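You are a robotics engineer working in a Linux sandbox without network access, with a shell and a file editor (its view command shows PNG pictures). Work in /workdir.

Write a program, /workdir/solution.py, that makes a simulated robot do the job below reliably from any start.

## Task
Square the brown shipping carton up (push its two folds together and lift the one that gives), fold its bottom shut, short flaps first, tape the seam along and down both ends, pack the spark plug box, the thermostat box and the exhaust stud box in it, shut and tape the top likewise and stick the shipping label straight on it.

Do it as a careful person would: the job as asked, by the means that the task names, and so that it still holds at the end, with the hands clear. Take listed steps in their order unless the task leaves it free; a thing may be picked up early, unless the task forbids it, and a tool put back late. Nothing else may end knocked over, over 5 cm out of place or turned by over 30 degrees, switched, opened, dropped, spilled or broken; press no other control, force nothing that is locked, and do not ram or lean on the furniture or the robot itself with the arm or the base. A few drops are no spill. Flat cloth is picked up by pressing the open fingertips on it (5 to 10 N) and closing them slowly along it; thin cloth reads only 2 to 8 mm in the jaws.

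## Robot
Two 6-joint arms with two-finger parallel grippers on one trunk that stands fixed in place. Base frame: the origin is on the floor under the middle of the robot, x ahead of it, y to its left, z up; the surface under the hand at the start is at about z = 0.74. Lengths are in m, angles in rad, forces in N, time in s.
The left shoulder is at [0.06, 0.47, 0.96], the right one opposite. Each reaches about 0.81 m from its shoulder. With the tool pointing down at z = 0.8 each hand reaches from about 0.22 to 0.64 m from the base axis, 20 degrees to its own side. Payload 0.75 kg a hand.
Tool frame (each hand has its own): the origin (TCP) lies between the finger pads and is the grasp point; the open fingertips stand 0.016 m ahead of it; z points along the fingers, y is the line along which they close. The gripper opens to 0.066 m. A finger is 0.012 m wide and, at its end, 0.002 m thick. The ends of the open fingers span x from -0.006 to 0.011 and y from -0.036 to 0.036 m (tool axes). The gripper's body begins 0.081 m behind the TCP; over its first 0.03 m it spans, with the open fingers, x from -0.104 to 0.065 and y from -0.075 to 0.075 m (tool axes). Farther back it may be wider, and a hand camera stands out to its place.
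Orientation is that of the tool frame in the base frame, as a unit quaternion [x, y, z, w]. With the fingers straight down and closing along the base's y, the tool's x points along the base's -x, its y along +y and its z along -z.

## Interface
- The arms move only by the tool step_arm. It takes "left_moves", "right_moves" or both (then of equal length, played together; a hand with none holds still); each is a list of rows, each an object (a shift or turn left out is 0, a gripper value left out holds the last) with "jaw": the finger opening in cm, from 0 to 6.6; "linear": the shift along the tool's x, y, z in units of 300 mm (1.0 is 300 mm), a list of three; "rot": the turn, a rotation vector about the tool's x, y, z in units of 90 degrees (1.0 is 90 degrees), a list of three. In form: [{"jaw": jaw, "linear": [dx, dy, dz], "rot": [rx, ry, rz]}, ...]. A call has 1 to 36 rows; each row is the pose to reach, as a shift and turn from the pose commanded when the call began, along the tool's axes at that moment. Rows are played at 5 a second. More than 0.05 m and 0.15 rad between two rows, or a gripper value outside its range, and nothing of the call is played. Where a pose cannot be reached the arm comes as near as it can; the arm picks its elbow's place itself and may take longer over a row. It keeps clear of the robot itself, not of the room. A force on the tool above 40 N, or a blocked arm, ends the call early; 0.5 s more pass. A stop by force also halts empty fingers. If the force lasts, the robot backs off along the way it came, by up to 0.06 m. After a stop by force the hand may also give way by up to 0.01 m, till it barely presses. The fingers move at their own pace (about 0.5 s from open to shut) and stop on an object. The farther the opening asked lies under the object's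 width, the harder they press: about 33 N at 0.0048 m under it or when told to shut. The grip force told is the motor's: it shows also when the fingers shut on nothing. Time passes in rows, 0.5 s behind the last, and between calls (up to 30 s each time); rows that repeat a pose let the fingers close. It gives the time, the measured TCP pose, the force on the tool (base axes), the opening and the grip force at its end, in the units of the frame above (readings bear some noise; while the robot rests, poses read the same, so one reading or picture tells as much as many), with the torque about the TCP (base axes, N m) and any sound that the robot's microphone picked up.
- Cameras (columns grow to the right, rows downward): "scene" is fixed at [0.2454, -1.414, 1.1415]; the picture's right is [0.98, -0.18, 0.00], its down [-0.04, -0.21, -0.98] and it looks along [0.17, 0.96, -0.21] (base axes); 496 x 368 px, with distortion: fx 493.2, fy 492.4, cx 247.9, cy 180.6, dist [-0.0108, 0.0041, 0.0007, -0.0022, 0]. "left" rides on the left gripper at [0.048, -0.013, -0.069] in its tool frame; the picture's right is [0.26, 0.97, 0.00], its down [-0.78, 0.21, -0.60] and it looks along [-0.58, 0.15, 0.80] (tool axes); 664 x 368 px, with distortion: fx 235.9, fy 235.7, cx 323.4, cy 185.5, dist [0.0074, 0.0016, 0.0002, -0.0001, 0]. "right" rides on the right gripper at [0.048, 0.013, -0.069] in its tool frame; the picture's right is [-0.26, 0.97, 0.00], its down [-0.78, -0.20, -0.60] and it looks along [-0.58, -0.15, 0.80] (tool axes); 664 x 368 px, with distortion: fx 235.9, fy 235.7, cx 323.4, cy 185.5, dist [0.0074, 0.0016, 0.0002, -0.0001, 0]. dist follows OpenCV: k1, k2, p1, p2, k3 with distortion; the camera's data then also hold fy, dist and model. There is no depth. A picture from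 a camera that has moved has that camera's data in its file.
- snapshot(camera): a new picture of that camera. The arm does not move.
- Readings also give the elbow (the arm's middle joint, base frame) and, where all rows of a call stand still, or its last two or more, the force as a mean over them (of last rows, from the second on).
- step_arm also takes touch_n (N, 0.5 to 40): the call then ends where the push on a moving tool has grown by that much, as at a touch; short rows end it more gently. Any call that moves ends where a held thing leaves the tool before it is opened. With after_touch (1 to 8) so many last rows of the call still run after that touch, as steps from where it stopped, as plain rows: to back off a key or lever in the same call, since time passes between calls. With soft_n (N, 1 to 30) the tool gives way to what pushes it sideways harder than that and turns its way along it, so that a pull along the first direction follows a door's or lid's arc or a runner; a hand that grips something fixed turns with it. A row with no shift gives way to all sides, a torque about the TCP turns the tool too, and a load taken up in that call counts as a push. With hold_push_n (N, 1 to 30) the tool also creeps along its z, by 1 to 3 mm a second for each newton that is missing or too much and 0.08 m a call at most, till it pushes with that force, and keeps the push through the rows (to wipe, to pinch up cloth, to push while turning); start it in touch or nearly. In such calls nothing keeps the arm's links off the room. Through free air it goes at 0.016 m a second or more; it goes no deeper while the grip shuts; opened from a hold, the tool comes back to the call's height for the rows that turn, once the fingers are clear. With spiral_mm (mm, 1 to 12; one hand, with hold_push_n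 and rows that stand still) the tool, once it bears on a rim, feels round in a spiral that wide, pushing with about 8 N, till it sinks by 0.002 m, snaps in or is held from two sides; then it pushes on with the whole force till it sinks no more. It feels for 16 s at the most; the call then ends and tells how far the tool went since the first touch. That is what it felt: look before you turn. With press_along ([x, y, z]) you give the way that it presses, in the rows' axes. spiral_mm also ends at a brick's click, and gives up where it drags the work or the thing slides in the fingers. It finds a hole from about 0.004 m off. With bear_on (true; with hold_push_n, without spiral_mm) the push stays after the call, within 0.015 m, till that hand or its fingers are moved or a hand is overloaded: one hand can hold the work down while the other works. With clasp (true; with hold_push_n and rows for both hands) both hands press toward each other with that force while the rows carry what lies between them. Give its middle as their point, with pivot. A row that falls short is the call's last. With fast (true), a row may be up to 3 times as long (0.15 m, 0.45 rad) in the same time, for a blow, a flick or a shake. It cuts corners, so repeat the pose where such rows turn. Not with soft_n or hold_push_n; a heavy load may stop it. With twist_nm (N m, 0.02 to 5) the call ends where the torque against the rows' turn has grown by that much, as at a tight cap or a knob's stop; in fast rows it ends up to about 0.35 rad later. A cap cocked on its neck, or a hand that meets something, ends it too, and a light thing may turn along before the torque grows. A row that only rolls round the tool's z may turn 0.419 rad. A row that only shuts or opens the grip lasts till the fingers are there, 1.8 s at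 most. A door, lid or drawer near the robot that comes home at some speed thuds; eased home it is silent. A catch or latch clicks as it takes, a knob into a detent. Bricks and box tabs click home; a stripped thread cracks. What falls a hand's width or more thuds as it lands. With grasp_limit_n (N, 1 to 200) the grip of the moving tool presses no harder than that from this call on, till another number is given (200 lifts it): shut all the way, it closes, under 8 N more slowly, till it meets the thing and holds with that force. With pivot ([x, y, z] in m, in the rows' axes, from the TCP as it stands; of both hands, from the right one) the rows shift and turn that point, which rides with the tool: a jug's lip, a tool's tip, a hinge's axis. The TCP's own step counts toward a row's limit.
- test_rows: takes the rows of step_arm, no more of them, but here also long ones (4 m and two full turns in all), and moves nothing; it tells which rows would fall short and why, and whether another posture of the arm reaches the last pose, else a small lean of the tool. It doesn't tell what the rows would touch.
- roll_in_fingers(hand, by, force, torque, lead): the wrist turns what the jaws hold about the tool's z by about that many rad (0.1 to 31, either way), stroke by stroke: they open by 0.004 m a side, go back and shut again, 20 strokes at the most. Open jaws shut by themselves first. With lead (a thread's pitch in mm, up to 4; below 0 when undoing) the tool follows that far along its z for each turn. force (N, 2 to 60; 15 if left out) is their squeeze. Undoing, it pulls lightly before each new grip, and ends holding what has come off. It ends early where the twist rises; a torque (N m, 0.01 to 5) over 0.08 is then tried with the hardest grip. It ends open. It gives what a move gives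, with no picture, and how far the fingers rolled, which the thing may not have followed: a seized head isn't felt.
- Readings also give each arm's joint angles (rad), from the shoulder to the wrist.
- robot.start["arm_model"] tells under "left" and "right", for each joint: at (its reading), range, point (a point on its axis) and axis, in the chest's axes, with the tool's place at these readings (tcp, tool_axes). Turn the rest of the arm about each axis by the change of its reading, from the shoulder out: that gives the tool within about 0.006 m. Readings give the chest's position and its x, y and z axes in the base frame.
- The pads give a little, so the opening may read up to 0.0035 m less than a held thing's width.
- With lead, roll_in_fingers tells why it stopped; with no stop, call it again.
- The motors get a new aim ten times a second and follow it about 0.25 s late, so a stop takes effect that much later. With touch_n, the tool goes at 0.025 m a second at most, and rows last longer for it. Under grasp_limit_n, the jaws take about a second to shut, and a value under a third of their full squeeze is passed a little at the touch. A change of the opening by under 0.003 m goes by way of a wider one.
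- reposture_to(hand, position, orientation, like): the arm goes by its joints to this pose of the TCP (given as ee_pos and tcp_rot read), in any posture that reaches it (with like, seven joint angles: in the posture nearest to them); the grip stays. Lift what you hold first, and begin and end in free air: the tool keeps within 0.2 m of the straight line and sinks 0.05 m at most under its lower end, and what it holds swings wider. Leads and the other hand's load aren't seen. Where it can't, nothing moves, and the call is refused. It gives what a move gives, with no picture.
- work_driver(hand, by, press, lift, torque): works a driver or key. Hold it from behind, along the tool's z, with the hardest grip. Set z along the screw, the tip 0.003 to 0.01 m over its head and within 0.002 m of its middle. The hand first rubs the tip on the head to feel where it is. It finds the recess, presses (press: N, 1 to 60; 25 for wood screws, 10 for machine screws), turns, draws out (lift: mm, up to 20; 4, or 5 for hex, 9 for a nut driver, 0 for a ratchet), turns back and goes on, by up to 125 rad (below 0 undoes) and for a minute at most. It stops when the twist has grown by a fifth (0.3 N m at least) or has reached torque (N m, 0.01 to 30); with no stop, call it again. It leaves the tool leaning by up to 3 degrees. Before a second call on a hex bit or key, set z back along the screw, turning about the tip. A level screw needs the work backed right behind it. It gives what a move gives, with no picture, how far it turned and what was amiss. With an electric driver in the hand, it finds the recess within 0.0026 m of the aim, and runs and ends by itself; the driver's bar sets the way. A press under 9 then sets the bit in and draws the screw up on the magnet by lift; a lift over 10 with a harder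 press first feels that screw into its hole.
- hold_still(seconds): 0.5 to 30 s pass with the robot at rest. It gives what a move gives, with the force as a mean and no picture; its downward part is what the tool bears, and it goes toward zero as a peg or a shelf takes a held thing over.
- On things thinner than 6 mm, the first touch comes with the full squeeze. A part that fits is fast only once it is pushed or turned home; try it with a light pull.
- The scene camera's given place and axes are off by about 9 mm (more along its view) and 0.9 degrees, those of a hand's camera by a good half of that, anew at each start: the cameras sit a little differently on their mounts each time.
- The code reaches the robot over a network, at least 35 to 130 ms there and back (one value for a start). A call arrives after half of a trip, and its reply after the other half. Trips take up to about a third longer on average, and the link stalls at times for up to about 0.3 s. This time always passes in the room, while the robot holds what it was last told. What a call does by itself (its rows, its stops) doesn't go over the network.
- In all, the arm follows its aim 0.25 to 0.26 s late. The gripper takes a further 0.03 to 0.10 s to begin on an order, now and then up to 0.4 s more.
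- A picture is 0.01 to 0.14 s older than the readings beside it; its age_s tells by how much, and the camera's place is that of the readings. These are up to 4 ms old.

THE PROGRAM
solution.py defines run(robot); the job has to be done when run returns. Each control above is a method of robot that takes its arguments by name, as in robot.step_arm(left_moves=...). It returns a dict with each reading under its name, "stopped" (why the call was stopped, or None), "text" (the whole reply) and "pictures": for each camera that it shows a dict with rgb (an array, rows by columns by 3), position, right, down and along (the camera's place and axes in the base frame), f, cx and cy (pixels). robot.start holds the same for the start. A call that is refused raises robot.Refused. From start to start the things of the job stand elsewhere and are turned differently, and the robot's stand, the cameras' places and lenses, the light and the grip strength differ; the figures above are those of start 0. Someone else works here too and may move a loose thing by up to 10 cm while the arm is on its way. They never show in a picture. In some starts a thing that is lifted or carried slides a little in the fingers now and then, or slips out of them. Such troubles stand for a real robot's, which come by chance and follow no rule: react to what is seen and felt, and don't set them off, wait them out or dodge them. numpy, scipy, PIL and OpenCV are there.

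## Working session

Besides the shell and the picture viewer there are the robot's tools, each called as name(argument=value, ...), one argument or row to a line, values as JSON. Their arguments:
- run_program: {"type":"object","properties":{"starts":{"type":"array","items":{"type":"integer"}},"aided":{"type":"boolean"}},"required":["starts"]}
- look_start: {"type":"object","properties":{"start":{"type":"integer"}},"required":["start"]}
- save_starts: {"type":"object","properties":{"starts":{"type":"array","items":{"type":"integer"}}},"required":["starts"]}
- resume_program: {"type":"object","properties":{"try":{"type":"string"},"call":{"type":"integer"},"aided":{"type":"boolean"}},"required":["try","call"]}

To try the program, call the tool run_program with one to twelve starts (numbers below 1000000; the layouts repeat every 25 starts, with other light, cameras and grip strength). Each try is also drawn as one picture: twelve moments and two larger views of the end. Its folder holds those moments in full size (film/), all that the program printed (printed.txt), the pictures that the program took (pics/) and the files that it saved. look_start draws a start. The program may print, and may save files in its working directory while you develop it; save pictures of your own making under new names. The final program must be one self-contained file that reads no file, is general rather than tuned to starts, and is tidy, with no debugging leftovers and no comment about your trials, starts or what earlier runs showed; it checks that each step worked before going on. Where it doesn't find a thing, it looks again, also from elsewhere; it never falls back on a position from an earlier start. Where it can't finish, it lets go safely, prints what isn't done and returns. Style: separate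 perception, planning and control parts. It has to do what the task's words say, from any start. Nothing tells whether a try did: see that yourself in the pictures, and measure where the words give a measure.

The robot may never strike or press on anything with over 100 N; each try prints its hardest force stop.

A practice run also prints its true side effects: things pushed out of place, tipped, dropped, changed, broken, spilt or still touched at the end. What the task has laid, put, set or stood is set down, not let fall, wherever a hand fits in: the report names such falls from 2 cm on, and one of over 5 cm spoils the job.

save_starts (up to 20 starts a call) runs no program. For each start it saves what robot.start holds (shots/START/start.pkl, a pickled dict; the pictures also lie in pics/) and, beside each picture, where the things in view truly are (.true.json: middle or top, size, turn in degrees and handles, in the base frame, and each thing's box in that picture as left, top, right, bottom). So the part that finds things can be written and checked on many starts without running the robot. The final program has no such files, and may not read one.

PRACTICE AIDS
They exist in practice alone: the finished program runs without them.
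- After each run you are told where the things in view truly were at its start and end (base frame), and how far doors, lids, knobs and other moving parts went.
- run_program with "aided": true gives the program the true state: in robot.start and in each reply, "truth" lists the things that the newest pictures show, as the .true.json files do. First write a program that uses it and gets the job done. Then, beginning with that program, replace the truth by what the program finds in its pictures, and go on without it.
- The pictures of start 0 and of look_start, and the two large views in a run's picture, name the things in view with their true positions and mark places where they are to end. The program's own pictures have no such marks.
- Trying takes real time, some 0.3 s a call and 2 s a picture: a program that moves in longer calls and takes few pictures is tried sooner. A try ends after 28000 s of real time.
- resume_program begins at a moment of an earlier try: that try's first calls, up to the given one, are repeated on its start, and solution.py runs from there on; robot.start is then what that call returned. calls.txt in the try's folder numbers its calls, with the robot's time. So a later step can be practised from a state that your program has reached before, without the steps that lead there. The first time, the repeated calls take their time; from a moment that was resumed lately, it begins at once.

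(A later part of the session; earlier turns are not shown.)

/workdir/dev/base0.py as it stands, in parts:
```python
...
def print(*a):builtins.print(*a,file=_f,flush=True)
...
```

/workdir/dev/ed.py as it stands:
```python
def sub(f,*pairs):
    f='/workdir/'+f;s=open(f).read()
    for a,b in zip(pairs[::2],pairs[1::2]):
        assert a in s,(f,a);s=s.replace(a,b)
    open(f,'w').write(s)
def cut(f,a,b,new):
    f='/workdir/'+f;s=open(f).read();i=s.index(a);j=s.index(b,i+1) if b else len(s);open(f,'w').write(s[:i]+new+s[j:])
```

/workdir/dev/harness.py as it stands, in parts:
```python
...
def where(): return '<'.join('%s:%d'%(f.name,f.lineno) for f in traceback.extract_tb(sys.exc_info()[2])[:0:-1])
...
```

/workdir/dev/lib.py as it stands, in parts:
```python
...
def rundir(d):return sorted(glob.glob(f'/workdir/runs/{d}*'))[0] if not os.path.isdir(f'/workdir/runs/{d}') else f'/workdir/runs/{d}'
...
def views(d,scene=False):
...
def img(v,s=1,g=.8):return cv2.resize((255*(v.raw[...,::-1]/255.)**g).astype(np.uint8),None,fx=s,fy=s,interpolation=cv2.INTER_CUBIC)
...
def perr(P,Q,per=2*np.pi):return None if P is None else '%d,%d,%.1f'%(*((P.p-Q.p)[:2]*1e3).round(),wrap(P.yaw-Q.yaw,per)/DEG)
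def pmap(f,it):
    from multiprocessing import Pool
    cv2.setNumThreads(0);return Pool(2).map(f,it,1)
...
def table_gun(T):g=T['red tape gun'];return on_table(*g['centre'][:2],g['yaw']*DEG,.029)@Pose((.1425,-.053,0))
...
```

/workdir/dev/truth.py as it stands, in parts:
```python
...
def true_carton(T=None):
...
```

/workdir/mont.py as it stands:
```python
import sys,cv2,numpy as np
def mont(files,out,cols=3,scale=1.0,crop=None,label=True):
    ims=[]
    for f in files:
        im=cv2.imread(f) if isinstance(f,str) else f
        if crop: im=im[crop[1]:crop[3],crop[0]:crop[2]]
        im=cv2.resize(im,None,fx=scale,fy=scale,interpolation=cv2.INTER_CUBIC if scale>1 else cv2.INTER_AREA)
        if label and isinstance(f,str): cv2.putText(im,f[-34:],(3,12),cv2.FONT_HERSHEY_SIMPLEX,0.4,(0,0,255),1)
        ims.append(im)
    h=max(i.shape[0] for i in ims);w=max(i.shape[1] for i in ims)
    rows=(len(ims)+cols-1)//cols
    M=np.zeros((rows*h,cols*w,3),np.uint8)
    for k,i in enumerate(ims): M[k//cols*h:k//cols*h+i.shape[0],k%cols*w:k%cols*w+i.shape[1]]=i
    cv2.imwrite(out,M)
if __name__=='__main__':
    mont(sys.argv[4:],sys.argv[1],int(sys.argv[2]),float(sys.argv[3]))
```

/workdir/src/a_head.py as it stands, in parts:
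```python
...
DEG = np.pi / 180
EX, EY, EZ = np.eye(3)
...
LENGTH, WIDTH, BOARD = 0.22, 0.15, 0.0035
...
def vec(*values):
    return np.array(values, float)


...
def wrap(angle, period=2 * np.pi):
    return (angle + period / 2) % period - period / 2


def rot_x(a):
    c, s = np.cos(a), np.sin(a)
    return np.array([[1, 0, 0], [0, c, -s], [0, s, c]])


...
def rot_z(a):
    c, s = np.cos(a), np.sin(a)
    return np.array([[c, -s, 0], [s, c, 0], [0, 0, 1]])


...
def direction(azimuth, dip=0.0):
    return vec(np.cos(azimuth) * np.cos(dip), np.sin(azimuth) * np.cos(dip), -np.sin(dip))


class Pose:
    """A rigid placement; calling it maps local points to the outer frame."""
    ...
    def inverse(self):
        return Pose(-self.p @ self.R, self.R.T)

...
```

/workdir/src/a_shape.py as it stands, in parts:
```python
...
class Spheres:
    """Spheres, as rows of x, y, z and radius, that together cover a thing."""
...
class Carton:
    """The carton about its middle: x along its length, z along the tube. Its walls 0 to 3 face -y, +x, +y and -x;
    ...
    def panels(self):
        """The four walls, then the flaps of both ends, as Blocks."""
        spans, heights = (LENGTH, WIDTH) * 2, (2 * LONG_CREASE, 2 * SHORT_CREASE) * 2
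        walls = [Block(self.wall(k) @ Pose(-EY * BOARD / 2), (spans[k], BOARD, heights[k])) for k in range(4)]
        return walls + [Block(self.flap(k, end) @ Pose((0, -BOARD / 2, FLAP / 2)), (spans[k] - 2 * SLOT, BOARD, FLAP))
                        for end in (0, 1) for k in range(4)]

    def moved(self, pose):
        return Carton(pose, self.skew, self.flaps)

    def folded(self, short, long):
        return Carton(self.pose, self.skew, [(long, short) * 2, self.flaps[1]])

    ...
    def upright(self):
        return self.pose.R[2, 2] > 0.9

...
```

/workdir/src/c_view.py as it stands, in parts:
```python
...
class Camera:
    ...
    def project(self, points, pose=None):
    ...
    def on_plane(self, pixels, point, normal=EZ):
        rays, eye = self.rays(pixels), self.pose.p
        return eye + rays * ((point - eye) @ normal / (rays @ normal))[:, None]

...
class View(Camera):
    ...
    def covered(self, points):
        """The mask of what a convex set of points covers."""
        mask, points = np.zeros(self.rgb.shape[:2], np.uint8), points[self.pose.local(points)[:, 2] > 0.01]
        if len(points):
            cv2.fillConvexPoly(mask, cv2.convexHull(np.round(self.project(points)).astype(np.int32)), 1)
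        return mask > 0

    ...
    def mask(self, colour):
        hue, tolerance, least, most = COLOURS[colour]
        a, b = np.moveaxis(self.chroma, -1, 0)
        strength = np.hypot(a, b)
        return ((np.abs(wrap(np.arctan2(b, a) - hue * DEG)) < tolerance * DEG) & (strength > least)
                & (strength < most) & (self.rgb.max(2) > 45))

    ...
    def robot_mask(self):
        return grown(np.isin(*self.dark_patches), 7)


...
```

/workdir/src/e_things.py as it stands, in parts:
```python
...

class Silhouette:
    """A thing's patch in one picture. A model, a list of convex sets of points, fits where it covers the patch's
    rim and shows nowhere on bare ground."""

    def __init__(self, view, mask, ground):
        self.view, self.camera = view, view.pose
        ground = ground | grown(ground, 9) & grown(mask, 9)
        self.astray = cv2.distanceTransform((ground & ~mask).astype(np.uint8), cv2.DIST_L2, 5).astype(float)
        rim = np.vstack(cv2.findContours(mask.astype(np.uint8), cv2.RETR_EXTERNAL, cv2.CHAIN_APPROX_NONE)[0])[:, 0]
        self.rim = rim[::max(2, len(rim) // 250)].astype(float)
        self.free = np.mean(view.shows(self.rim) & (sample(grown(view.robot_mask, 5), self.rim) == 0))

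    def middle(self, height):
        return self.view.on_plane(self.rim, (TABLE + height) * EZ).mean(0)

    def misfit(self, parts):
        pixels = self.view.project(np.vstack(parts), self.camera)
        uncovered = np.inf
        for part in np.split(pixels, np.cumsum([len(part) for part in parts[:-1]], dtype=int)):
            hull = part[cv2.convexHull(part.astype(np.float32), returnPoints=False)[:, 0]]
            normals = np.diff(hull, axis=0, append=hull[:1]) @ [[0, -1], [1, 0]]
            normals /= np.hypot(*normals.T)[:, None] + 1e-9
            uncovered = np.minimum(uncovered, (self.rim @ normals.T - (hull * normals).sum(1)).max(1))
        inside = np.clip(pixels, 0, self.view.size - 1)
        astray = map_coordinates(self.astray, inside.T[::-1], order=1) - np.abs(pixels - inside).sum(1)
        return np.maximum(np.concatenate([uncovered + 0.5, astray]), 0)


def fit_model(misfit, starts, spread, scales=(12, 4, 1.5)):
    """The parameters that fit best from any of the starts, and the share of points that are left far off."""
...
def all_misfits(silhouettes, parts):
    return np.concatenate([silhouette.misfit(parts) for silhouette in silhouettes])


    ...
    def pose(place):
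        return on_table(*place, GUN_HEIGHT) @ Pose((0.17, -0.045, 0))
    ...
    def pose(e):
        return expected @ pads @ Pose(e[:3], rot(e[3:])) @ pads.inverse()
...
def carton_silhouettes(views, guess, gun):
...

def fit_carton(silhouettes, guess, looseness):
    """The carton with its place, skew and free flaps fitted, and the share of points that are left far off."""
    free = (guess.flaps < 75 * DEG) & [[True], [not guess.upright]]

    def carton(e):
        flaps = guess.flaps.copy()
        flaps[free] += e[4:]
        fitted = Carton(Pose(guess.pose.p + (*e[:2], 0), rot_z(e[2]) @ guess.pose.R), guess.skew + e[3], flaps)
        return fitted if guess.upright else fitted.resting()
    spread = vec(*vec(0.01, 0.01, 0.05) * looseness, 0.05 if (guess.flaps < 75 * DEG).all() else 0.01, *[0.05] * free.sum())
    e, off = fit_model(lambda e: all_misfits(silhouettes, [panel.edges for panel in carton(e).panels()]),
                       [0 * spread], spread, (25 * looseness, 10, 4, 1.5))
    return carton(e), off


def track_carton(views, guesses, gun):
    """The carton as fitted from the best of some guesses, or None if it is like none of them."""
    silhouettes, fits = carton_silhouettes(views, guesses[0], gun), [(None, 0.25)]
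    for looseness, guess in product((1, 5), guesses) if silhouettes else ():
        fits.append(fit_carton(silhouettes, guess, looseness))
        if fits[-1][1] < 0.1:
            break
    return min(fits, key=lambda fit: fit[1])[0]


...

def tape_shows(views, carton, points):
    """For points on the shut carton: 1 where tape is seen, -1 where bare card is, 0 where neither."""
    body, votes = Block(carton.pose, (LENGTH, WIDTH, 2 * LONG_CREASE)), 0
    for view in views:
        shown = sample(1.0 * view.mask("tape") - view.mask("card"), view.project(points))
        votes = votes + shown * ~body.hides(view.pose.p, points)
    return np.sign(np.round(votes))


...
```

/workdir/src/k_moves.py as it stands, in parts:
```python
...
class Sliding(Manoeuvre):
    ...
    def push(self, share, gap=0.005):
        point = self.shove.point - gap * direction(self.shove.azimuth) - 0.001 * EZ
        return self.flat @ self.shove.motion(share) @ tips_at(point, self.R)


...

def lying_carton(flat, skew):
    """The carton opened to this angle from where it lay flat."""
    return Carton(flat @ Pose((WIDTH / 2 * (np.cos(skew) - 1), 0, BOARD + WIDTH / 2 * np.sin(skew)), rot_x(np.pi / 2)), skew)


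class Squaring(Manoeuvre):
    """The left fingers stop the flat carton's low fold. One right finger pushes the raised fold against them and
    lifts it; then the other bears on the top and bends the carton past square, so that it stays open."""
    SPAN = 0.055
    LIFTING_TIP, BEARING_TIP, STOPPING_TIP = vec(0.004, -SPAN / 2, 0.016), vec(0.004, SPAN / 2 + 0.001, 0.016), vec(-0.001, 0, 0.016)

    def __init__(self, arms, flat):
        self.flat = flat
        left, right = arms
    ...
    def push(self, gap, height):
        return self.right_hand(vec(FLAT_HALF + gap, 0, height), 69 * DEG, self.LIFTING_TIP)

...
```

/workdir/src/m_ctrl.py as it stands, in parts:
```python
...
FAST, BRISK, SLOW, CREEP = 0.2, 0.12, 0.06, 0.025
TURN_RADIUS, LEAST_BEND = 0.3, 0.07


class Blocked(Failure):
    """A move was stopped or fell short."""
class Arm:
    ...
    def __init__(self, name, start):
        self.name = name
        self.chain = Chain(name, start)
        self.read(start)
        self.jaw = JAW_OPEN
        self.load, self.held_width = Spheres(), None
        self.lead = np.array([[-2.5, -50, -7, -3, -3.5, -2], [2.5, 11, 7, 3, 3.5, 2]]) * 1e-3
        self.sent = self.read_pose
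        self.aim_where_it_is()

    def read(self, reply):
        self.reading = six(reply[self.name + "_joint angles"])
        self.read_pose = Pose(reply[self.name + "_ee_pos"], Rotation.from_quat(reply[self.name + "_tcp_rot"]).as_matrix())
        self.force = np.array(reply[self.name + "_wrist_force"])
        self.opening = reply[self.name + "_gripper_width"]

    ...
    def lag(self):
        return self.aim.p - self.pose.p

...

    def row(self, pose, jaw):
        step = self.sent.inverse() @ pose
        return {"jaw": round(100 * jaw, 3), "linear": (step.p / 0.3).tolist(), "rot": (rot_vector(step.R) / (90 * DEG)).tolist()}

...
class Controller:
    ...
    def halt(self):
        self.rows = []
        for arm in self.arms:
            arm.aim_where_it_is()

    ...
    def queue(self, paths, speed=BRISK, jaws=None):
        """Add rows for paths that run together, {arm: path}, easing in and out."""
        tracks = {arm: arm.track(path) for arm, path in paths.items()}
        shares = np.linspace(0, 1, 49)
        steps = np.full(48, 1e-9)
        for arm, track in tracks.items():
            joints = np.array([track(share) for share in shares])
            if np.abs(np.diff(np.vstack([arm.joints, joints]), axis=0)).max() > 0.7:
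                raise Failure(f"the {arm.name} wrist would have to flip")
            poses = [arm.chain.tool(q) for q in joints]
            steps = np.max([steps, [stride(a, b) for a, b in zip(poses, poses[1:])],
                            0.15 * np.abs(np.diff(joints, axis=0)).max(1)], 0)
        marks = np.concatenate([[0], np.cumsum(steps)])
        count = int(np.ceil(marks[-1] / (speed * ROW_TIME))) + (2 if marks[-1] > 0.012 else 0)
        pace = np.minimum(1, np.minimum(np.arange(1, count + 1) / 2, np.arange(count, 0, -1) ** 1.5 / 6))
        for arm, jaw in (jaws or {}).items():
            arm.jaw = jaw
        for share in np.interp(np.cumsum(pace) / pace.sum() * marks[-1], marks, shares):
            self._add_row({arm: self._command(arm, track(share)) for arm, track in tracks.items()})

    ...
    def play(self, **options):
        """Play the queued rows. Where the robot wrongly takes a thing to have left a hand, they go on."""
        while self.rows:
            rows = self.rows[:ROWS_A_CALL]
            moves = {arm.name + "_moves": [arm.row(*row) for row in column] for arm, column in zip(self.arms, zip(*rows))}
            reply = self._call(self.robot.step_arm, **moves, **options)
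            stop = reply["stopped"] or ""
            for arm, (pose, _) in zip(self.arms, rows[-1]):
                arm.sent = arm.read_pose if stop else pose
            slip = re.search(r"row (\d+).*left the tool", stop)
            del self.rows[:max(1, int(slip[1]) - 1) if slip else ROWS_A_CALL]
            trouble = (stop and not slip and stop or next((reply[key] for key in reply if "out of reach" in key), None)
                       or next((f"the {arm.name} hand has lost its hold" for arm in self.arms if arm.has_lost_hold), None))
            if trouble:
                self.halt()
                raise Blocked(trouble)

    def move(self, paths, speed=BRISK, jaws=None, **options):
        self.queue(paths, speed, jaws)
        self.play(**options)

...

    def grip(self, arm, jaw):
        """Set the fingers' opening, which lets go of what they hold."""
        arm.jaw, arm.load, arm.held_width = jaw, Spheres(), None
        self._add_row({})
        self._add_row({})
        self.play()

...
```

```bash
cd /workdir; export OMP_NUM_THREADS=1; cp -r src /tmp/src_bak_0235; cat > /tmp/e.py <<'E'
exec(open('/workdir/dev/ed.py').read())
sub('src/m_ctrl.py',
'''            trouble = (stop and not slip and stop or next((reply[key] for key in reply if "out of reach" in key), None)
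                       or next((f"the {arm.name} hand has lost its hold" for arm in self.arms if arm.has_lost_hold), None))
            if trouble:
                self.halt()
                raise Blocked(trouble)
''','''            troubles = [stop] if stop and not slip else [reply[key] for key in reply if "out of reach" in key]
            for arm in self.arms:
                if arm.has_lost_hold:
                    arm.let_go()
                    troubles.append(f"the {arm.name} hand has lost its hold")
            if any(troubles):
                self.halt()
                raise Blocked(troubles[-1])
''',
'''        arm.jaw, arm.load, arm.held_width = jaw, Spheres(), None
''','''        arm.jaw = jaw
        arm.let_go()
''',
'''        self.load, self.held_width = Spheres(), None
''','''        self.let_go()
''',
'''    def row(self, pose, jaw):''','''    def let_go(self):
        self.load, self.held_width = Spheres(), None

    def row(self, pose, jaw):''',
'''    def grip(self, arm, jaw):''','''    def bear_down(self, arm, force):
        """Press a tool that rests on something down until it reads this force. It never eases off,
        since the joints' friction would then take up the push."""
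        for _ in range(3):
            missing = force - arm.force[2]
            if missing > 3 and arm.lag[2] > -0.016:
                self.move({arm: arm.aim - min(missing, 8) / STIFFNESS * EZ}, CREEP)

    def grip(self, arm, jaw):''',
'''TURN_RADIUS, LEAST_BEND = 0.3, 0.07
''','''TURN_RADIUS, LEAST_BEND = 0.3, 0.07
STIFFNESS = 900  # of an arm at its tool, in N/m
''')
E
python3 /tmp/e.py; grep -n -B12 -A3 "TROUBLE" runs/047_start13/out.txt | sed -n 18,50p | cut -c1-170; grep "roll" runs/047_start13/out.txt | head -8 | cut -c1-150
```

```text
81-[221 383s] roll -106,-53,42 K -192,20,-1 true 147,-4,-20 read -98,3,-31 lean 58,5 F -13,6,5 fl 61,90
82-[222 386s] roll -160,-50,42 K -193,18,-1 true 133,-8,-6 read -128,8,-41 lean 70,1 F 29,-5,1 fl 60,90
83-[228 414s] gun down [0.003 -0 0.005] (341,88,866 -103) t0 sk87 fl 42,90,53,88 l lag 3,0,2 F 8,-1,2 r lag -3,0,-4 F -9,1,7
84-[233 422s] carton (341,88,866 -103) t0 sk87 fl 42,90,53,88 err -16,-22,61.1 sk 2 fl 48,0,37,1
85-[236 426s] TAPE 0.0 [(0.026000000000000002), 0.0]
86-[236 426s] DONE tape the seam of the bottom cpu 4
87-[237 427s] CHECKPOINT 5 427.3
88:[237 427s] TROUBLE the right arm cannot work at [0.459 -0.05 0.913] ready_for:1883<go:2028<begin:2034<bring_to:2406<turn_over:2413
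89-[242 433s] carton (341,88,866 -103) t0 sk87 fl 42,90,53,88 err 1,-6,57.9 sk 2 fl 48,0,37,1
90:[242 433s] TROUBLE the right arm cannot work at [0.47 -0.04 0.913] ready_for:1883<go:2028<begin:2034<bring_to:2406<turn_over:2413
91-[247 439s] carton (341,88,866 -103) t0 sk87 fl 42,90,53,88 err 3,-6,53.8 sk 3 fl 48,0,37,1
92:[247 439s] TROUBLE the right arm cannot work at [0.462 -0.049 0.913] ready_for:1883<go:2028<begin:2034<bring_to:2406<turn_over:2413
93-[252 444s] carton (341,88,866 -103) t0 sk87 fl 42,90,53,88 err 2,-7,53.2 sk 3 fl 48,0,37,1
94:[252 444s] TROUBLE the right arm cannot work at [0.461 -0.051 0.913] ready_for:1883<go:2028<begin:2034<bring_to:2406<turn_over:2413
95-[254 448s] Traceback ready_for:1883<go:2028<begin:2034<bring_to:2406<turn_over:2413<insist:2238 Failure('the right arm cannot work at [0.461 -0.051 0.913]')
[195 331s] roll 100,-50,13 K -7,0,3 true 126,-6,-82 read 115,-3,-51 lean 14,-2 F 9,3,-12 fl 90,90
[196 334s] roll 100,-3,13 K -12,1,-1 true 123,-8,-29 read 107,-2,-6 lean 15,-2 F 4,3,-13 fl 90,90
[197 335s] roll 105,12,15 K -12,1,-1 true 124,-7,-15 read 107,-3,8 lean 16,-1 F 2,4,-13 fl 90,90
[198 336s] roll 100,18,15 K -12,1,-1 true 124,-8,-8 read 106,-2,15 lean 17,-2 F 5,-8,-11 fl 90,90
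[199 338s] roll 90,14,15 K -12,1,-1 true 125,-8,-10 read 105,-2,13 lean 19,-2 F 7,-2,-2 fl 90,90
[200 339s] roll 85,-5,15 K -12,1,-1 true 124,-6,-28 read 101,-2,-6 lean 20,-1 F 5,1,3 fl 90,90
[201 343s] roll 10,-6,15 K -82,1,-1 true 124,-8,-32 read 25,-3,-11 lean 21,-1 F 13,-11,-7 fl 90,90
[209 357s] roll -40,-6,28 K -125,11,-1 true 129,-7,-28 read -23,-3,-10 lean 36,1 F 16,-7,-4 fl 54,90
```

```bash
cd /workdir; export OMP_NUM_THREADS=1; grep -n "FLAT_HALF =" src/*.py; cat > /tmp/e.py <<'E'
exec(open('/workdir/dev/ed.py').read())
cut('src/k_moves.py','def lying_carton(','class Squaring','')
cut('src/e_things.py','def track_carton(','def tape_shows','''def likely_cartons(silhouettes, guesses):
    """The shapes and turns that the guessed cartons may have taken, laid over the silhouettes; the best come first."""
    def middle(silhouette, pixels, carton):
        hull = cv2.convexHull(np.clip(pixels, 0, silhouette.view.size).astype(np.float32))
        moments = cv2.moments(hull)
        return silhouette.view.on_plane([vec(moments["m10"], moments["m01"]) / (moments["m00"] + 1e-9)], carton.pose.p)[0]

    shapes, cartons = [], []
    for guess in {guess.upright: guess for guess in guesses[::-1]}.values():
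        shapes += ([guess.folded(*angles) for angles in FLAP_RESTS] if guess.upright else
                   [lying_carton(flat_under(guess), skew * DEG) for skew in (5, 35, 72)])
    for shape, turn in product(guesses + shapes, np.arange(-75, 76, 15) * DEG):
        carton = shape.moved(Pose(shape.pose.p, rot_z(turn) @ shape.pose.R))
        corners = np.vstack([panel.corners for panel in carton.panels()])
        shift = np.mean([middle(s, s.rim, carton) - middle(s, s.view.project(corners, s.camera), carton) for s in silhouettes], 0)
        cartons.append(carton.moved(carton.pose + shift))
    return sorted(cartons, key=lambda carton: np.log1p(carton_misfit(silhouettes, carton) ** 2 / 100).sum())


def track_carton(views, guesses, gun, thorough):
    """The carton as fitted from the best of some guesses, of which the first is preferred; or None.
    If none of them fits well, or the search is to be thorough, other shapes and places are tried too."""
    silhouettes = carton_silhouettes(views, guesses[0], gun)
    if not silhouettes:
        return None
    fits = [fit_carton(silhouettes, guess, 1) for guess in guesses]
    if thorough or fits[0][1] > 0.1:
        fits += [fit_carton(silhouettes, guess, 2) for guess in likely_cartons(silhouettes, guesses)[:6]]
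    carton, off = min(fits, key=lambda fit: fit[1] - 0.025 * (fit is fits[0]))
    return carton if off < 0.22 else None


''')
sub('src/e_things.py','''def fit_carton(''','''def carton_misfit(silhouettes, carton):
    return all_misfits(silhouettes, [panel.edges for panel in carton.panels()])


def fit_carton(''',
'''    e, off = fit_model(lambda e: all_misfits(silhouettes, [panel.edges for panel in carton(e).panels()]),
                       [0 * spread], spread, (25 * looseness, 10, 4, 1.5))''',
'''    e, off = fit_model(lambda e: carton_misfit(silhouettes, carton(e)), [0 * spread], spread, (25 * looseness, 10, 4, 1.5))''',
'''

class Silhouette:''','''# The angles at which the carton's short and long flaps come to rest in the course of the job.
FLAP_RESTS = np.array([(0, 0), (0, -53), (90, -53), (90, 0), (90, 42), (90, 90)]) * DEG


class Silhouette:''')
s=open('/workdir/src/a_shape.py').read().rstrip('\n')+'''


def lying_carton(flat, skew):
    """The carton opened to this angle from where it lay flat."""
    return Carton(flat @ Pose((WIDTH / 2 * (np.cos(skew) - 1), 0, BOARD + WIDTH / 2 * np.sin(skew)), rot_x(np.pi / 2)), skew)


def flat_under(carton):
    """Where a carton that lies on its side would lie if it were flat."""
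    return carton.pose @ lying_carton(Pose(), carton.skew).pose.inverse()
'''
open('/workdir/src/a_shape.py','w').write(s)
E
python3 /tmp/e.py; sed -n 17,26p src/e_things.py
cat > /tmp/a.py <<'E'
exec(open('/workdir/dev/lib.py').read())
import re
def f(d):
    V=views(d);rng=np.random.default_rng(1);o=[]
    ns=[int(m[1]) for m in re.finditer(r'\[(\d+) \d+s\] carton \(',open(rundir(d)+'/out.txt').read())]
    for n in ns:
        vs=[v for v in V if v.n in(n-1,n)];K=upright(true_carton(vs[-1].T));gun=table_gun(vs[-1].T)
        if K.upright:
            if abs(wrap(K.pose.yaw+75*DEG))>np.pi/2:continue
            K=K.moved(Pose(K.pose.p,rot_z(K.pose.yaw)));G=K.folded(*FLAP_RESTS[rng.integers(6)])
        else:G=lying_carton(flat_under(K),2*DEG)
        G=G.moved(Pose(G.pose.p+.08*direction(rng.uniform(0,7)),rot_z(rng.uniform(-.6,.6))@G.pose.R))
        t=time.process_time();C=track_carton(vs,[G],gun,True);t=time.process_time()-t
        S=carton_silhouettes(vs,K,gun)
        o.append('%s %d true %s off %.2f | '%(d[-2:],n,(K.flaps[0]/DEG).round(),fit_carton(S,K,1)[1])+('None' if C is None else '%s sk %d fl %s off %.2f'%(perr(C.pose,K.pose),(C.skew-K.skew)/DEG,((C.flaps-K.flaps)[0]/DEG).round(),np.mean(carton_misfit(S,C)>3.5)))+' %.0fs'%t)
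    return '\n'.join(o)
print(*pmap(f,['047_start2','047_start19','047_start13','047_start15']),sep='\n')
E
python3 /tmp/a.py | sed 's/  */ /g;s/\. / /g'
```

```text
src/d_calib.py:7:FLAT_HALF = (LENGTH + WIDTH) / 2
            Block(Pose((-0.03, 0.026, 0), rot_z(-55 * DEG)), (0.075, 0.001, 0.048)).edges]
GUN = Spheres([(0, 0, z, 0.015) for z in (-0.015, 0.015)], [(-0.03, 0.012, z, 0.022) for z in (-0.01, 0.01)],
              np.insert(cylinder(-0.1045, 0.0625, 0.026, 0)[::4], 3, 0.034, axis=1),
              [(x, 0.035, 0, 0.021) for x in np.arange(-0.28, -0.15, 0.028)])
# The angles at which the carton's short and long flaps come to rest in the course of the job.
FLAP_RESTS = np.array([(0, 0), (0, -53), (90, -53), (90, 0), (90, 42), (90, 90)]) * DEG


class Silhouette:
    """A thing's patch in one picture. A model, a list of convex sets of points, fits where it covers the patch's
t2 111 true [0 0 0 0.] off 0.06 | 3,1,-0.2 sk 0 fl [-0 0 -0 -1.] off 0.06 6s
t2 124 true [ 0 0 -1 0.] off 0.01 | 2,3,-1.4 sk -1 fl [ 1 1 -1 0.] off 0.01 4s
t2 141 true [-1 83 -1 85.] off 0.02 | 2,2,-0.7 sk 0 fl [ 0 7 -1 5.] off 0.02 4s
t2 155 true [43 86 43 86.] off 0.00 | -30,7,-45.9 sk -5 fl [-96 -87 -97 -88.] off 0.06 5s
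t2 169 true [42 87 42 87.] off 0.02 | 3,0,-0.2 sk 0 fl [-0 3 0 3.] off 0.02 4s
t2 237 true [90 90 90 90.] off 0.04 | 3,0,0.2 sk 0 fl [-47 0 -48 0.] off 0.05 4s
t2 256 true [1 0 0 0.] off 0.01 | 2,1,-0.8 sk 0 fl [-1 0 -3 0.] off 0.01 4s
t2 271 true [-54 0 -51 0.] off 0.01 | 1,1,-0.1 sk 0 fl [ 0 1 -1 1.] off 0.01 3s
t2 340 true [-53 0 -51 0.] off 0.01 | 3,1,1.1 sk 0 fl [-2 1 1 1.] off 0.01 4s
t2 355 true [-53 82 -51 83.] off 0.01 | 2,1,0.4 sk 0 fl [-0 8 -0 7.] off 0.01 4s
t2 368 true [38 86 38 86.] off 0.00 | 1,0,-0.5 sk 0 fl [3 4 3 4.] off 0.00 3s
t2 380 true [37 86 38 86.] off 0.01 | 2,0,-0.1 sk 0 fl [4 4 1 4.] off 0.01 3s
t2 445 true [90 90 90 90.] off 0.00 | 3,1,0.1 sk 0 fl [-0 0 -0 0.] off 0.00 4s
19 146 true [ 0 -0 0 0.] off 0.00 | 3,-1,0.4 sk 0 fl [-0 0 1 1.] off 0.00 7s
19 159 true [ 1 -0 -1 0.] off 0.01 | 2,-1,-0.5 sk 0 fl [ 1 -0 -0 1.] off 0.01 4s
19 176 true [-1 88 -1 85.] off 0.03 | 3,-2,0.2 sk 0 fl [ -0 -87 -0 -83.] off 0.02 4s
19 190 true [44 86 43 86.] off 0.01 | 2,-1,1.0 sk 0 fl [-96 -85 -98 -88.] off 0.04 4s
19 204 true [43 86 42 86.] off 0.01 | 2,-2,0.4 sk 0 fl [-1 4 1 4.] off 0.01 3s
19 273 true [90 90 90 90.] off 0.04 | 2,-2,-0.6 sk 0 fl [-47 0 -47 0.] off 0.04 4s
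19 293 true [1 0 0 0.] off 0.01 | 2,-1,0.1 sk 0 fl [-1 0 0 1.] off 0.01 3s
19 306 true [-53 0 -51 0.] off 0.01 | 1,-1,0.2 sk 0 fl [1 0 0 1.] off 0.01 3s
19 385 true [-53 83 -51 82.] off 0.01 | 1,-1,-0.1 sk 0 fl [ 0 7 -1 8.] off 0.01 3s
19 398 true [ 6 83 4 82.] off 0.02 | 2,-1,0.5 sk 0 fl [ -5 -80 -1 -78.] off 0.01 3s
19 409 true [ 6 83 5 82.] off 0.01 | 1,-1,0.4 sk 0 fl [-2 7 -1 8.] off 0.01 4s
19 420 true [ 6 83 5 82.] off 0.02 | 2,-1,0.3 sk 0 fl [ -5 -81 -3 -78.] off 0.01 4s
13 114 true [ 0 -0 0 0.] off 0.02 | -15,1,6.6 sk 1 fl [-1 2 -0 1.] off 0.06 7s
13 126 true [ 0 -0 -0 0.] off 0.02 | 1,-1,0.1 sk 0 fl [ 0 -0 -1 0.] off 0.02 4s
13 142 true [-1 84 -1 85.] off 0.02 | 0,0,0.3 sk 0 fl [ 1 -83 -2 -82.] off 0.02 4s
13 155 true [44 87 44 87.] off 0.03 | -23,11,-37.1 sk -4 fl [-97 -85 -96 -89.] off 0.06 5s
13 166 true [44 87 43 87.] off 0.02 | 1,0,0.7 sk 0 fl [-0 3 -1 3.] off 0.02 4s
13 233 true [42 90 53 88.] off 0.00 | 3,-1,-2.4 sk 0 fl [-1 0 -8 1.] off 0.01 4s
13 242 true [42 90 53 88.] off 0.01 | -60,-12,-26.2 sk -6 fl [ -96 -92 -109 -92.] off 0.06 4s
13 247 true [42 90 53 88.] off 0.02 | 1,1,0.1 sk 0 fl [-0 0 -8 1.] off 0.03 4s
13 252 true [42 90 53 88.] off 0.02 | 1,0,-0.2 sk 0 fl [ 0 0 -6 1.] off 0.03 4s
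15 120 true [ 0 -0 0 0.] off 0.01 | 3,0,0.9 sk 0 fl [-0 0 1 1.] off 0.01 7s
15 133 true [ 2 -0 -7 -1.] off 0.04 | 1,1,0.7 sk 0 fl [-1 0 3 2.] off 0.04 8s
15 138 true [ 2 -0 -7 -1.] off 0.01 | -8,1,-0.1 sk 2 fl [-0 0 9 1.] off 0.04 8s
15 148 true [ 2 -0 -7 -1.] off 0.04 | 2,2,0.3 sk 0 fl [-2 -1 2 1.] off 0.04 8s
15 158 true [ 2 -0 -7 -1.] off 0.01 | 0,0,1.1 sk 0 fl [-2 1 3 3.] off 0.01 8s
```

```bash
cd /workdir; export OMP_NUM_THREADS=1; cat > /tmp/e.py <<'E'
exec(open('/workdir/dev/ed.py').read())
sub('src/e_things.py','''        self.view, self.camera = view, view.pose
''','''        self.view, self.camera, self.mask = view, view.pose, mask
''','''def fit_carton(''','''def carton_mismatch(silhouettes, carton):
    """The share of the silhouettes' area in which they differ from the carton's; what the robot may hide counts less."""
    shares = []
    for silhouette in silhouettes:
        view = silhouette.view
        differs = silhouette.mask ^ np.any([view.covered(panel.corners) for panel in carton.panels()], 0)
        shares.append((1 - 0.7 * view.robot_mask[differs]).sum() / silhouette.mask.sum())
    return np.mean(shares)


def fit_carton(''',
'key=lambda carton: np.log1p(carton_misfit(silhouettes, carton) ** 2 / 100).sum())','key=partial(carton_mismatch, silhouettes))',
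'key=lambda fit: fit[1] - 0.025 * (fit is fits[0]))','key=lambda fit: carton_mismatch(silhouettes, fit[0]) - 0.01 * (fit is fits[0]))')
sub('../tmp/a.py',"o.append('%s %d true %s off %.2f | '%(d[-2:],n,(K.flaps[0]/DEG).round(),fit_carton(S,K,1)[1])","o.append('%s %d true %s mm %.3f | '%(d[-2:],n,(K.flaps[0]/DEG).round(),carton_mismatch(S,fit_carton(S,K,1)[0]))","np.mean(carton_misfit(S,C)>3.5)","carton_mismatch(S,C)","off %.2f","mm %.3f")
E
python3 /tmp/e.py; python3 /tmp/a.py | sed 's/  */ /g;s/\. / /g'
```

```text
t2 111 true [0 0 0 0.] mm 0.116 | 3,1,-0.2 sk 0 fl [-0 0 -0 -1.] mm 0.117 7s
t2 124 true [ 0 0 -1 0.] mm 0.163 | 2,3,-1.4 sk -1 fl [ 1 1 -1 0.] mm 0.172 4s
t2 141 true [-1 83 -1 85.] mm 0.061 | 2,2,-1.0 sk 0 fl [ 0 7 -1 5.] mm 0.061 4s
t2 155 true [43 86 43 86.] mm 0.128 | 3,2,-1.1 sk 0 fl [47 4 47 4.] mm 0.107 4s
t2 169 true [42 87 42 87.] mm 0.169 | 3,0,-0.2 sk 0 fl [48 3 48 3.] mm 0.122 3s
t2 237 true [90 90 90 90.] mm 0.054 | 3,0,0.8 sk 0 fl [-0 0 -0 0.] mm 0.053 4s
t2 256 true [1 0 0 0.] mm 0.075 | 2,1,-0.8 sk 0 fl [-1 0 -3 0.] mm 0.073 5s
t2 271 true [-54 0 -51 0.] mm 0.109 | 2,2,0.9 sk 0 fl [-1 90 -1 90.] mm 0.193 4s
t2 340 true [-53 0 -51 0.] mm 0.168 | 3,1,1.6 sk 0 fl [-2 90 1 90.] mm 0.256 4s
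t2 355 true [-53 82 -51 83.] mm 0.148 | 2,1,0.4 sk 0 fl [-0 8 -0 7.] mm 0.147 4s
t2 368 true [38 86 38 86.] mm 0.172 | 2,0,0.2 sk 0 fl [52 4 52 4.] mm 0.129 3s
t2 380 true [37 86 38 86.] mm 0.176 | 2,0,-0.1 sk 0 fl [4 4 1 4.] mm 0.173 3s
t2 445 true [90 90 90 90.] mm 0.038 | 3,0,-0.0 sk 0 fl [-0 0 -0 0.] mm 0.037 4s
19 146 true [ 0 -0 0 0.] mm 0.061 | 3,-1,0.4 sk 0 fl [-0 -0 0 1.] mm 0.063 7s
19 159 true [ 1 -0 -1 0.] mm 0.122 | 2,-1,-0.5 sk 0 fl [ 1 -0 -0 1.] mm 0.126 4s
19 176 true [-1 88 -1 85.] mm 0.045 | 3,-2,0.2 sk 0 fl [-0 2 0 5.] mm 0.044 4s
19 190 true [44 86 43 86.] mm 0.129 | 2,-2,0.2 sk 0 fl [46 4 47 4.] mm 0.112 4s
19 204 true [43 86 42 86.] mm 0.144 | 2,-2,0.4 sk 0 fl [47 4 48 4.] mm 0.124 3s
19 273 true [90 90 90 90.] mm 0.049 | 2,-2,0.1 sk 0 fl [-0 0 -0 0.] mm 0.048 4s
19 293 true [1 0 0 0.] mm 0.064 | 2,-1,0.3 sk 0 fl [-1 1 1 1.] mm 0.062 4s
19 306 true [-53 0 -51 0.] mm 0.074 | 2,-2,0.4 sk 0 fl [ 1 90 0 90.] mm 0.154 4s
19 385 true [-53 83 -51 82.] mm 0.067 | 1,-1,-0.1 sk 0 fl [ 0 7 -1 8.] mm 0.064 4s
19 398 true [ 6 83 4 82.] mm 0.046 | 2,-1,0.4 sk 0 fl [-2 7 -1 8.] mm 0.047 4s
19 409 true [ 6 83 5 82.] mm 0.044 | 1,-1,0.6 sk 0 fl [32 7 7 8.] mm 0.066 4s
19 420 true [ 6 83 5 82.] mm 0.047 | 2,-1,0.2 sk 0 fl [-1 7 -2 8.] mm 0.051 4s
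13 114 true [ 0 -0 0 0.] mm 0.078 | -23,2,0.7 sk -1 fl [-4 1 -0 0.] mm 0.182 7s
13 126 true [ 0 -0 -0 0.] mm 0.074 | 1,-1,0.1 sk 0 fl [ 0 -0 -1 0.] mm 0.074 4s
13 142 true [-1 84 -1 85.] mm 0.058 | 0,0,0.1 sk 0 fl [ 1 6 -1 5.] mm 0.059 4s
13 155 true [44 87 44 87.] mm 0.140 | 1,0,0.3 sk 0 fl [46 3 46 3.] mm 0.105 4s
13 166 true [44 87 43 87.] mm 0.130 | 1,0,0.5 sk 0 fl [-0 3 -1 3.] mm 0.130 3s
13 233 true [42 90 53 88.] mm 0.212 | -1,-4,-0.0 sk 0 fl [48 0 37 1.] mm 0.195 4s
13 242 true [42 90 53 88.] mm 0.091 | 0,0,0.1 sk 0 fl [48 0 37 1.] mm 0.096 4s
13 247 true [42 90 53 88.] mm 0.093 | 1,0,0.1 sk 0 fl [48 0 37 1.] mm 0.101 3s
13 252 true [42 90 53 88.] mm 0.096 | 1,0,-0.1 sk 0 fl [48 0 37 1.] mm 0.099 3s
15 120 true [ 0 -0 0 0.] mm 0.081 | 2,0,0.5 sk 0 fl [ 0 -0 0 1.] mm 0.082 8s
15 133 true [ 2 -0 -7 -1.] mm 0.079 | 1,1,0.7 sk 0 fl [-1 0 3 2.] mm 0.078 8s
15 138 true [ 2 -0 -7 -1.] mm 0.096 | 33,20,84.1 sk -64 fl [-11 2 6 2.] mm 0.304 8s
15 148 true [ 2 -0 -7 -1.] mm 0.100 | 2,2,0.3 sk 0 fl [-2 -1 2 1.] mm 0.092 7s
15 158 true [ 2 -0 -7 -1.] mm 0.094 | 0,0,1.1 sk 0 fl [-2 1 3 3.] mm 0.101 9s
```

```bash
cd /workdir; export OMP_NUM_THREADS=1; cat > /tmp/b.py <<'E'
exec(open('/workdir/dev/lib.py').read())
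ims=[]
for d,ns in (('047_start2',(169,340)),('047_start13',(155,114))):
    V=views(d)
    for n in ns:
        vs=[v for v in V if v.n in(n-1,n)];K=upright(true_carton(vs[-1].T));gun=table_gun(vs[-1].T)
        for s in carton_silhouettes(vs,K,gun):
            v=s.view;im=img(v,1,.7);m=np.any([v.covered(p.corners) for p in K.panels()],0)
            for mm,c in((s.mask,(0,0,255)),(m,(0,255,0))):cv2.drawContours(im,cv2.findContours(mm.astype(np.uint8),cv2.RETR_LIST,cv2.CHAIN_APPROX_NONE)[0],-1,c,1)
            ims.append(im[:,140:524])
cv2.imwrite('v/a.png',np.vstack([np.hstack(ims[:4]),np.hstack(ims[4:])]))
E
python3 /tmp/b.py
```

```text
(no output)
```

View /workdir/v/a.png

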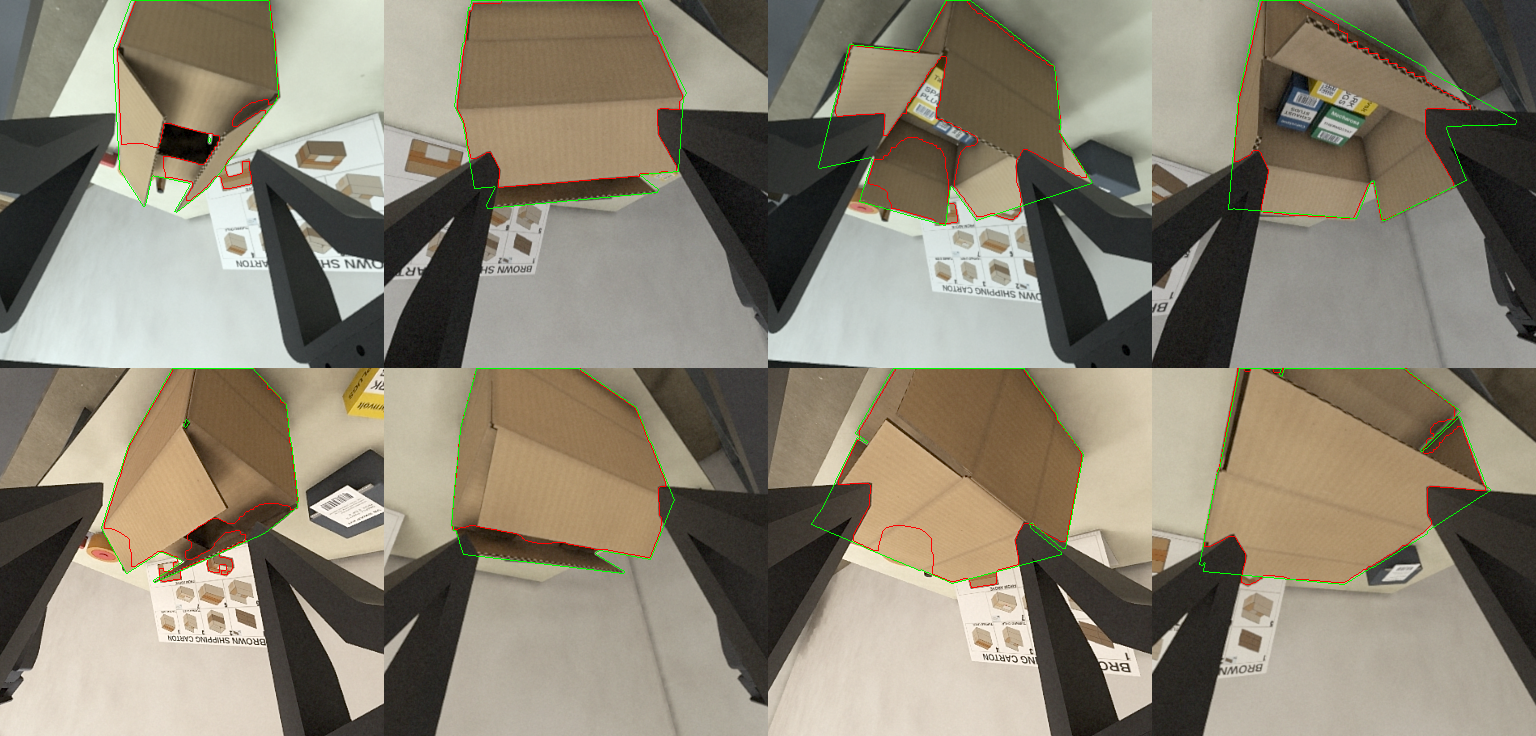

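```bash
cd /workdir; export OMP_NUM_THREADS=1; cat > /tmp/e.py <<'E'
exec(open('/workdir/dev/ed.py').read())
cut('src/e_things.py','def carton_mismatch(','def fit_carton(','''def carton_mismatch(silhouettes, carton):
    """How much of the silhouettes the carton leaves uncovered and how much ground it covers, as a share of their area.
    What is dark may be the carton's inside or may hide it, and counts little."""
    shares = []
    for silhouette in silhouettes:
        view, mask = silhouette.view, silhouette.mask
        differs = mask ^ np.any([view.covered(panel.corners) for panel in carton.panels()], 0)
        shares.append(np.where(mask | view.pale_mask, 1, 0.08)[differs].sum() / mask.sum())
    return np.mean(shares)


''')
sub('src/e_things.py','- 0.01 * (fit is fits[0])','- 0.004 * (fit is fits[0])')
E
python3 /tmp/e.py; python3 /tmp/a.py | sed 's/  */ /g;s/\. / /g'
```

```text
t2 111 true [0 0 0 0.] mm 0.042 | 3,1,-0.2 sk 0 fl [-0 0 -0 -1.] mm 0.042 7s
t2 124 true [ 0 0 -1 0.] mm 0.029 | 2,3,-1.4 sk -1 fl [ 1 1 -1 0.] mm 0.034 4s
t2 141 true [-1 83 -1 85.] mm 0.023 | 2,2,-0.8 sk 0 fl [ 0 7 -1 5.] mm 0.023 4s
t2 155 true [43 86 43 86.] mm 0.023 | 3,2,-1.0 sk 0 fl [0 4 0 4.] mm 0.023 4s
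t2 169 true [42 87 42 87.] mm 0.034 | 3,0,-0.3 sk 0 fl [0 3 0 3.] mm 0.033 3s
t2 237 true [90 90 90 90.] mm 0.022 | 3,0,0.6 sk 0 fl [-0 0 -0 0.] mm 0.021 4s
t2 256 true [1 0 0 0.] mm 0.019 | 3,0,-0.2 sk 0 fl [-1 1 -3 0.] mm 0.019 4s
t2 271 true [-54 0 -51 0.] mm 0.025 | 1,1,-0.1 sk 0 fl [ 0 1 -1 1.] mm 0.025 4s
t2 340 true [-53 0 -51 0.] mm 0.044 | 3,1,1.1 sk 0 fl [-2 1 1 1.] mm 0.044 4s
t2 355 true [-53 82 -51 83.] mm 0.027 | 2,1,0.4 sk 0 fl [-0 8 -0 7.] mm 0.026 4s
t2 368 true [38 86 38 86.] mm 0.028 | 1,0,-0.3 sk 0 fl [3 4 3 4.] mm 0.025 3s
t2 380 true [37 86 38 86.] mm 0.029 | 2,0,-0.1 sk 0 fl [4 4 1 4.] mm 0.028 3s
t2 445 true [90 90 90 90.] mm 0.013 | 3,0,-0.0 sk 0 fl [-0 0 -0 0.] mm 0.012 3s
19 146 true [ 0 -0 0 0.] mm 0.009 | 3,-1,0.2 sk 0 fl [-0 -0 1 1.] mm 0.009 8s
19 159 true [ 1 -0 -1 0.] mm 0.022 | 2,-1,-0.5 sk 0 fl [ 1 -0 -0 1.] mm 0.025 4s
19 176 true [-1 88 -1 85.] mm 0.017 | 3,-2,0.2 sk 0 fl [-0 2 0 5.] mm 0.016 4s
19 190 true [44 86 43 86.] mm 0.018 | 2,-2,0.3 sk 0 fl [0 4 0 4.] mm 0.018 4s
19 204 true [43 86 42 86.] mm 0.022 | 2,-2,0.5 sk 0 fl [-1 4 1 4.] mm 0.023 3s
19 273 true [90 90 90 90.] mm 0.019 | 2,-2,0.1 sk 0 fl [-0 0 -0 0.] mm 0.018 3s
19 293 true [1 0 0 0.] mm 0.014 | 2,-1,0.3 sk 0 fl [-1 1 1 1.] mm 0.014 3s
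19 306 true [-53 0 -51 0.] mm 0.019 | -40,-5,-27.7 sk 0 fl [53 1 46 -2.] mm 0.184 4s
19 385 true [-53 83 -51 82.] mm 0.019 | 1,-1,-0.1 sk 0 fl [ 0 7 -1 8.] mm 0.018 3s
19 398 true [ 6 83 4 82.] mm 0.015 | 2,-1,0.4 sk 0 fl [-2 7 -1 8.] mm 0.017 3s
19 409 true [ 6 83 5 82.] mm 0.012 | 1,-1,0.4 sk 0 fl [-2 7 -1 8.] mm 0.014 4s
19 420 true [ 6 83 5 82.] mm 0.018 | 2,-1,0.2 sk 0 fl [-1 7 -2 8.] mm 0.020 3s
13 114 true [ 0 -0 0 0.] mm 0.016 | -23,2,0.7 sk -1 fl [-4 1 -0 0.] mm 0.105 7s
13 126 true [ 0 -0 -0 0.] mm 0.028 | 1,-1,0.1 sk 0 fl [ 0 -0 -1 0.] mm 0.027 3s
13 142 true [-1 84 -1 85.] mm 0.021 | 0,0,0.3 sk 0 fl [ 1 6 -1 5.] mm 0.021 3s
13 155 true [44 87 44 87.] mm 0.035 | 1,0,0.3 sk 0 fl [-0 3 -5 3.] mm 0.041 3s
13 166 true [44 87 43 87.] mm 0.030 | 1,0,0.5 sk 0 fl [-0 3 -1 3.] mm 0.030 3s
13 233 true [42 90 53 88.] mm 0.059 | -1,-4,-0.4 sk 0 fl [48 0 37 1.] mm 0.050 3s
13 242 true [42 90 53 88.] mm 0.016 | 0,1,-1.0 sk -1 fl [-1 0 -7 1.] mm 0.031 3s
13 247 true [42 90 53 88.] mm 0.016 | 1,3,-1.1 sk -1 fl [-1 0 -6 1.] mm 0.031 3s
13 252 true [42 90 53 88.] mm 0.018 | 1,0,-0.2 sk 0 fl [ 0 0 -6 1.] mm 0.033 3s
15 120 true [ 0 -0 0 0.] mm 0.018 | 2,0,0.5 sk 0 fl [ 0 -0 0 1.] mm 0.018 7s
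15 133 true [ 2 -0 -7 -1.] mm 0.037 | 1,1,0.4 sk 0 fl [-1 0 4 3.] mm 0.037 7s
15 138 true [ 2 -0 -7 -1.] mm 0.021 | -8,1,-0.1 sk 2 fl [-0 0 9 1.] mm 0.066 7s
15 148 true [ 2 -0 -7 -1.] mm 0.061 | 2,2,0.3 sk 0 fl [-2 -1 2 1.] mm 0.055 6s
15 158 true [ 2 -0 -7 -1.] mm 0.019 | 0,0,1.1 sk 0 fl [-2 1 3 3.] mm 0.025 7s
```

```bash
cd /workdir; export OMP_NUM_THREADS=1; cat > /tmp/e.py <<'E'
exec(open('/workdir/dev/ed.py').read())
cut('src/e_things.py','    fits = [fit_carton(silhouettes, guess, 1)','def tape_shows','''    fits = [fit_carton(silhouettes, guess, 1) for guess in guesses]

    def best():
        return min(fits, key=lambda fit: fit[1] - 0.004 * (fit is fits[0]))
    for needed in (thorough, False):
        if needed or best()[1] > 0.05:
            fits += [fit_carton(silhouettes, guess, 3) for guess in likely_cartons(silhouettes, guesses)[:6]]
            guesses = [best()[0]]
            fits.append(fit_carton(silhouettes, guesses[0], 1))
    return best()[0] if best()[1] < 0.1 else None


''')
sub('src/e_things.py','''    """The carton with its place, skew and free flaps fitted, and the share of points that are left far off."""''','''    """The carton with its place, skew and free flaps fitted, and its mismatch."""''',
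'''    e, off = fit_model(lambda e: carton_misfit(silhouettes, carton(e)), [0 * spread], spread, (25 * looseness, 10, 4, 1.5))
    return carton(e), off''','''    e, _ = fit_model(lambda e: all_misfits(silhouettes, [panel.edges for panel in carton(e).panels()]),
                     [0 * spread], spread, (25 * looseness, 10, 4, 1.5))
    return carton(e), carton_mismatch(silhouettes, carton(e))''')
cut('src/e_things.py','def carton_misfit(','def carton_mismatch','')
sub('../tmp/a.py','default_rng(1)','default_rng(int(sys.argv[1]))',"        o.append('%s %d true","        if C is None or np.linalg.norm((C.pose.p-K.pose.p)[:2])>.005 or np.abs(C.flaps-K.flaps).max()>.2:o.append('%s %d true")
E
python3 /tmp/e.py; for k in 1 2; do python3 /tmp/a.py $k | sed 's/  */ /g;s/\. / /g'; done
```

```text
13 114 true [ 0 -0 0 0.] mm 0.016 | -5,1,98.1 sk -1 fl [-2 -1 -3 1.] mm 0.094 15s
13 233 true [42 90 53 88.] mm 0.059 | -1,-4,-0.3 sk 0 fl [48 0 37 1.] mm 0.051 6s



13 233 true [42 90 53 88.] mm 0.059 | -1,-4,-0.3 sk 0 fl [48 0 37 1.] mm 0.050 6s
```

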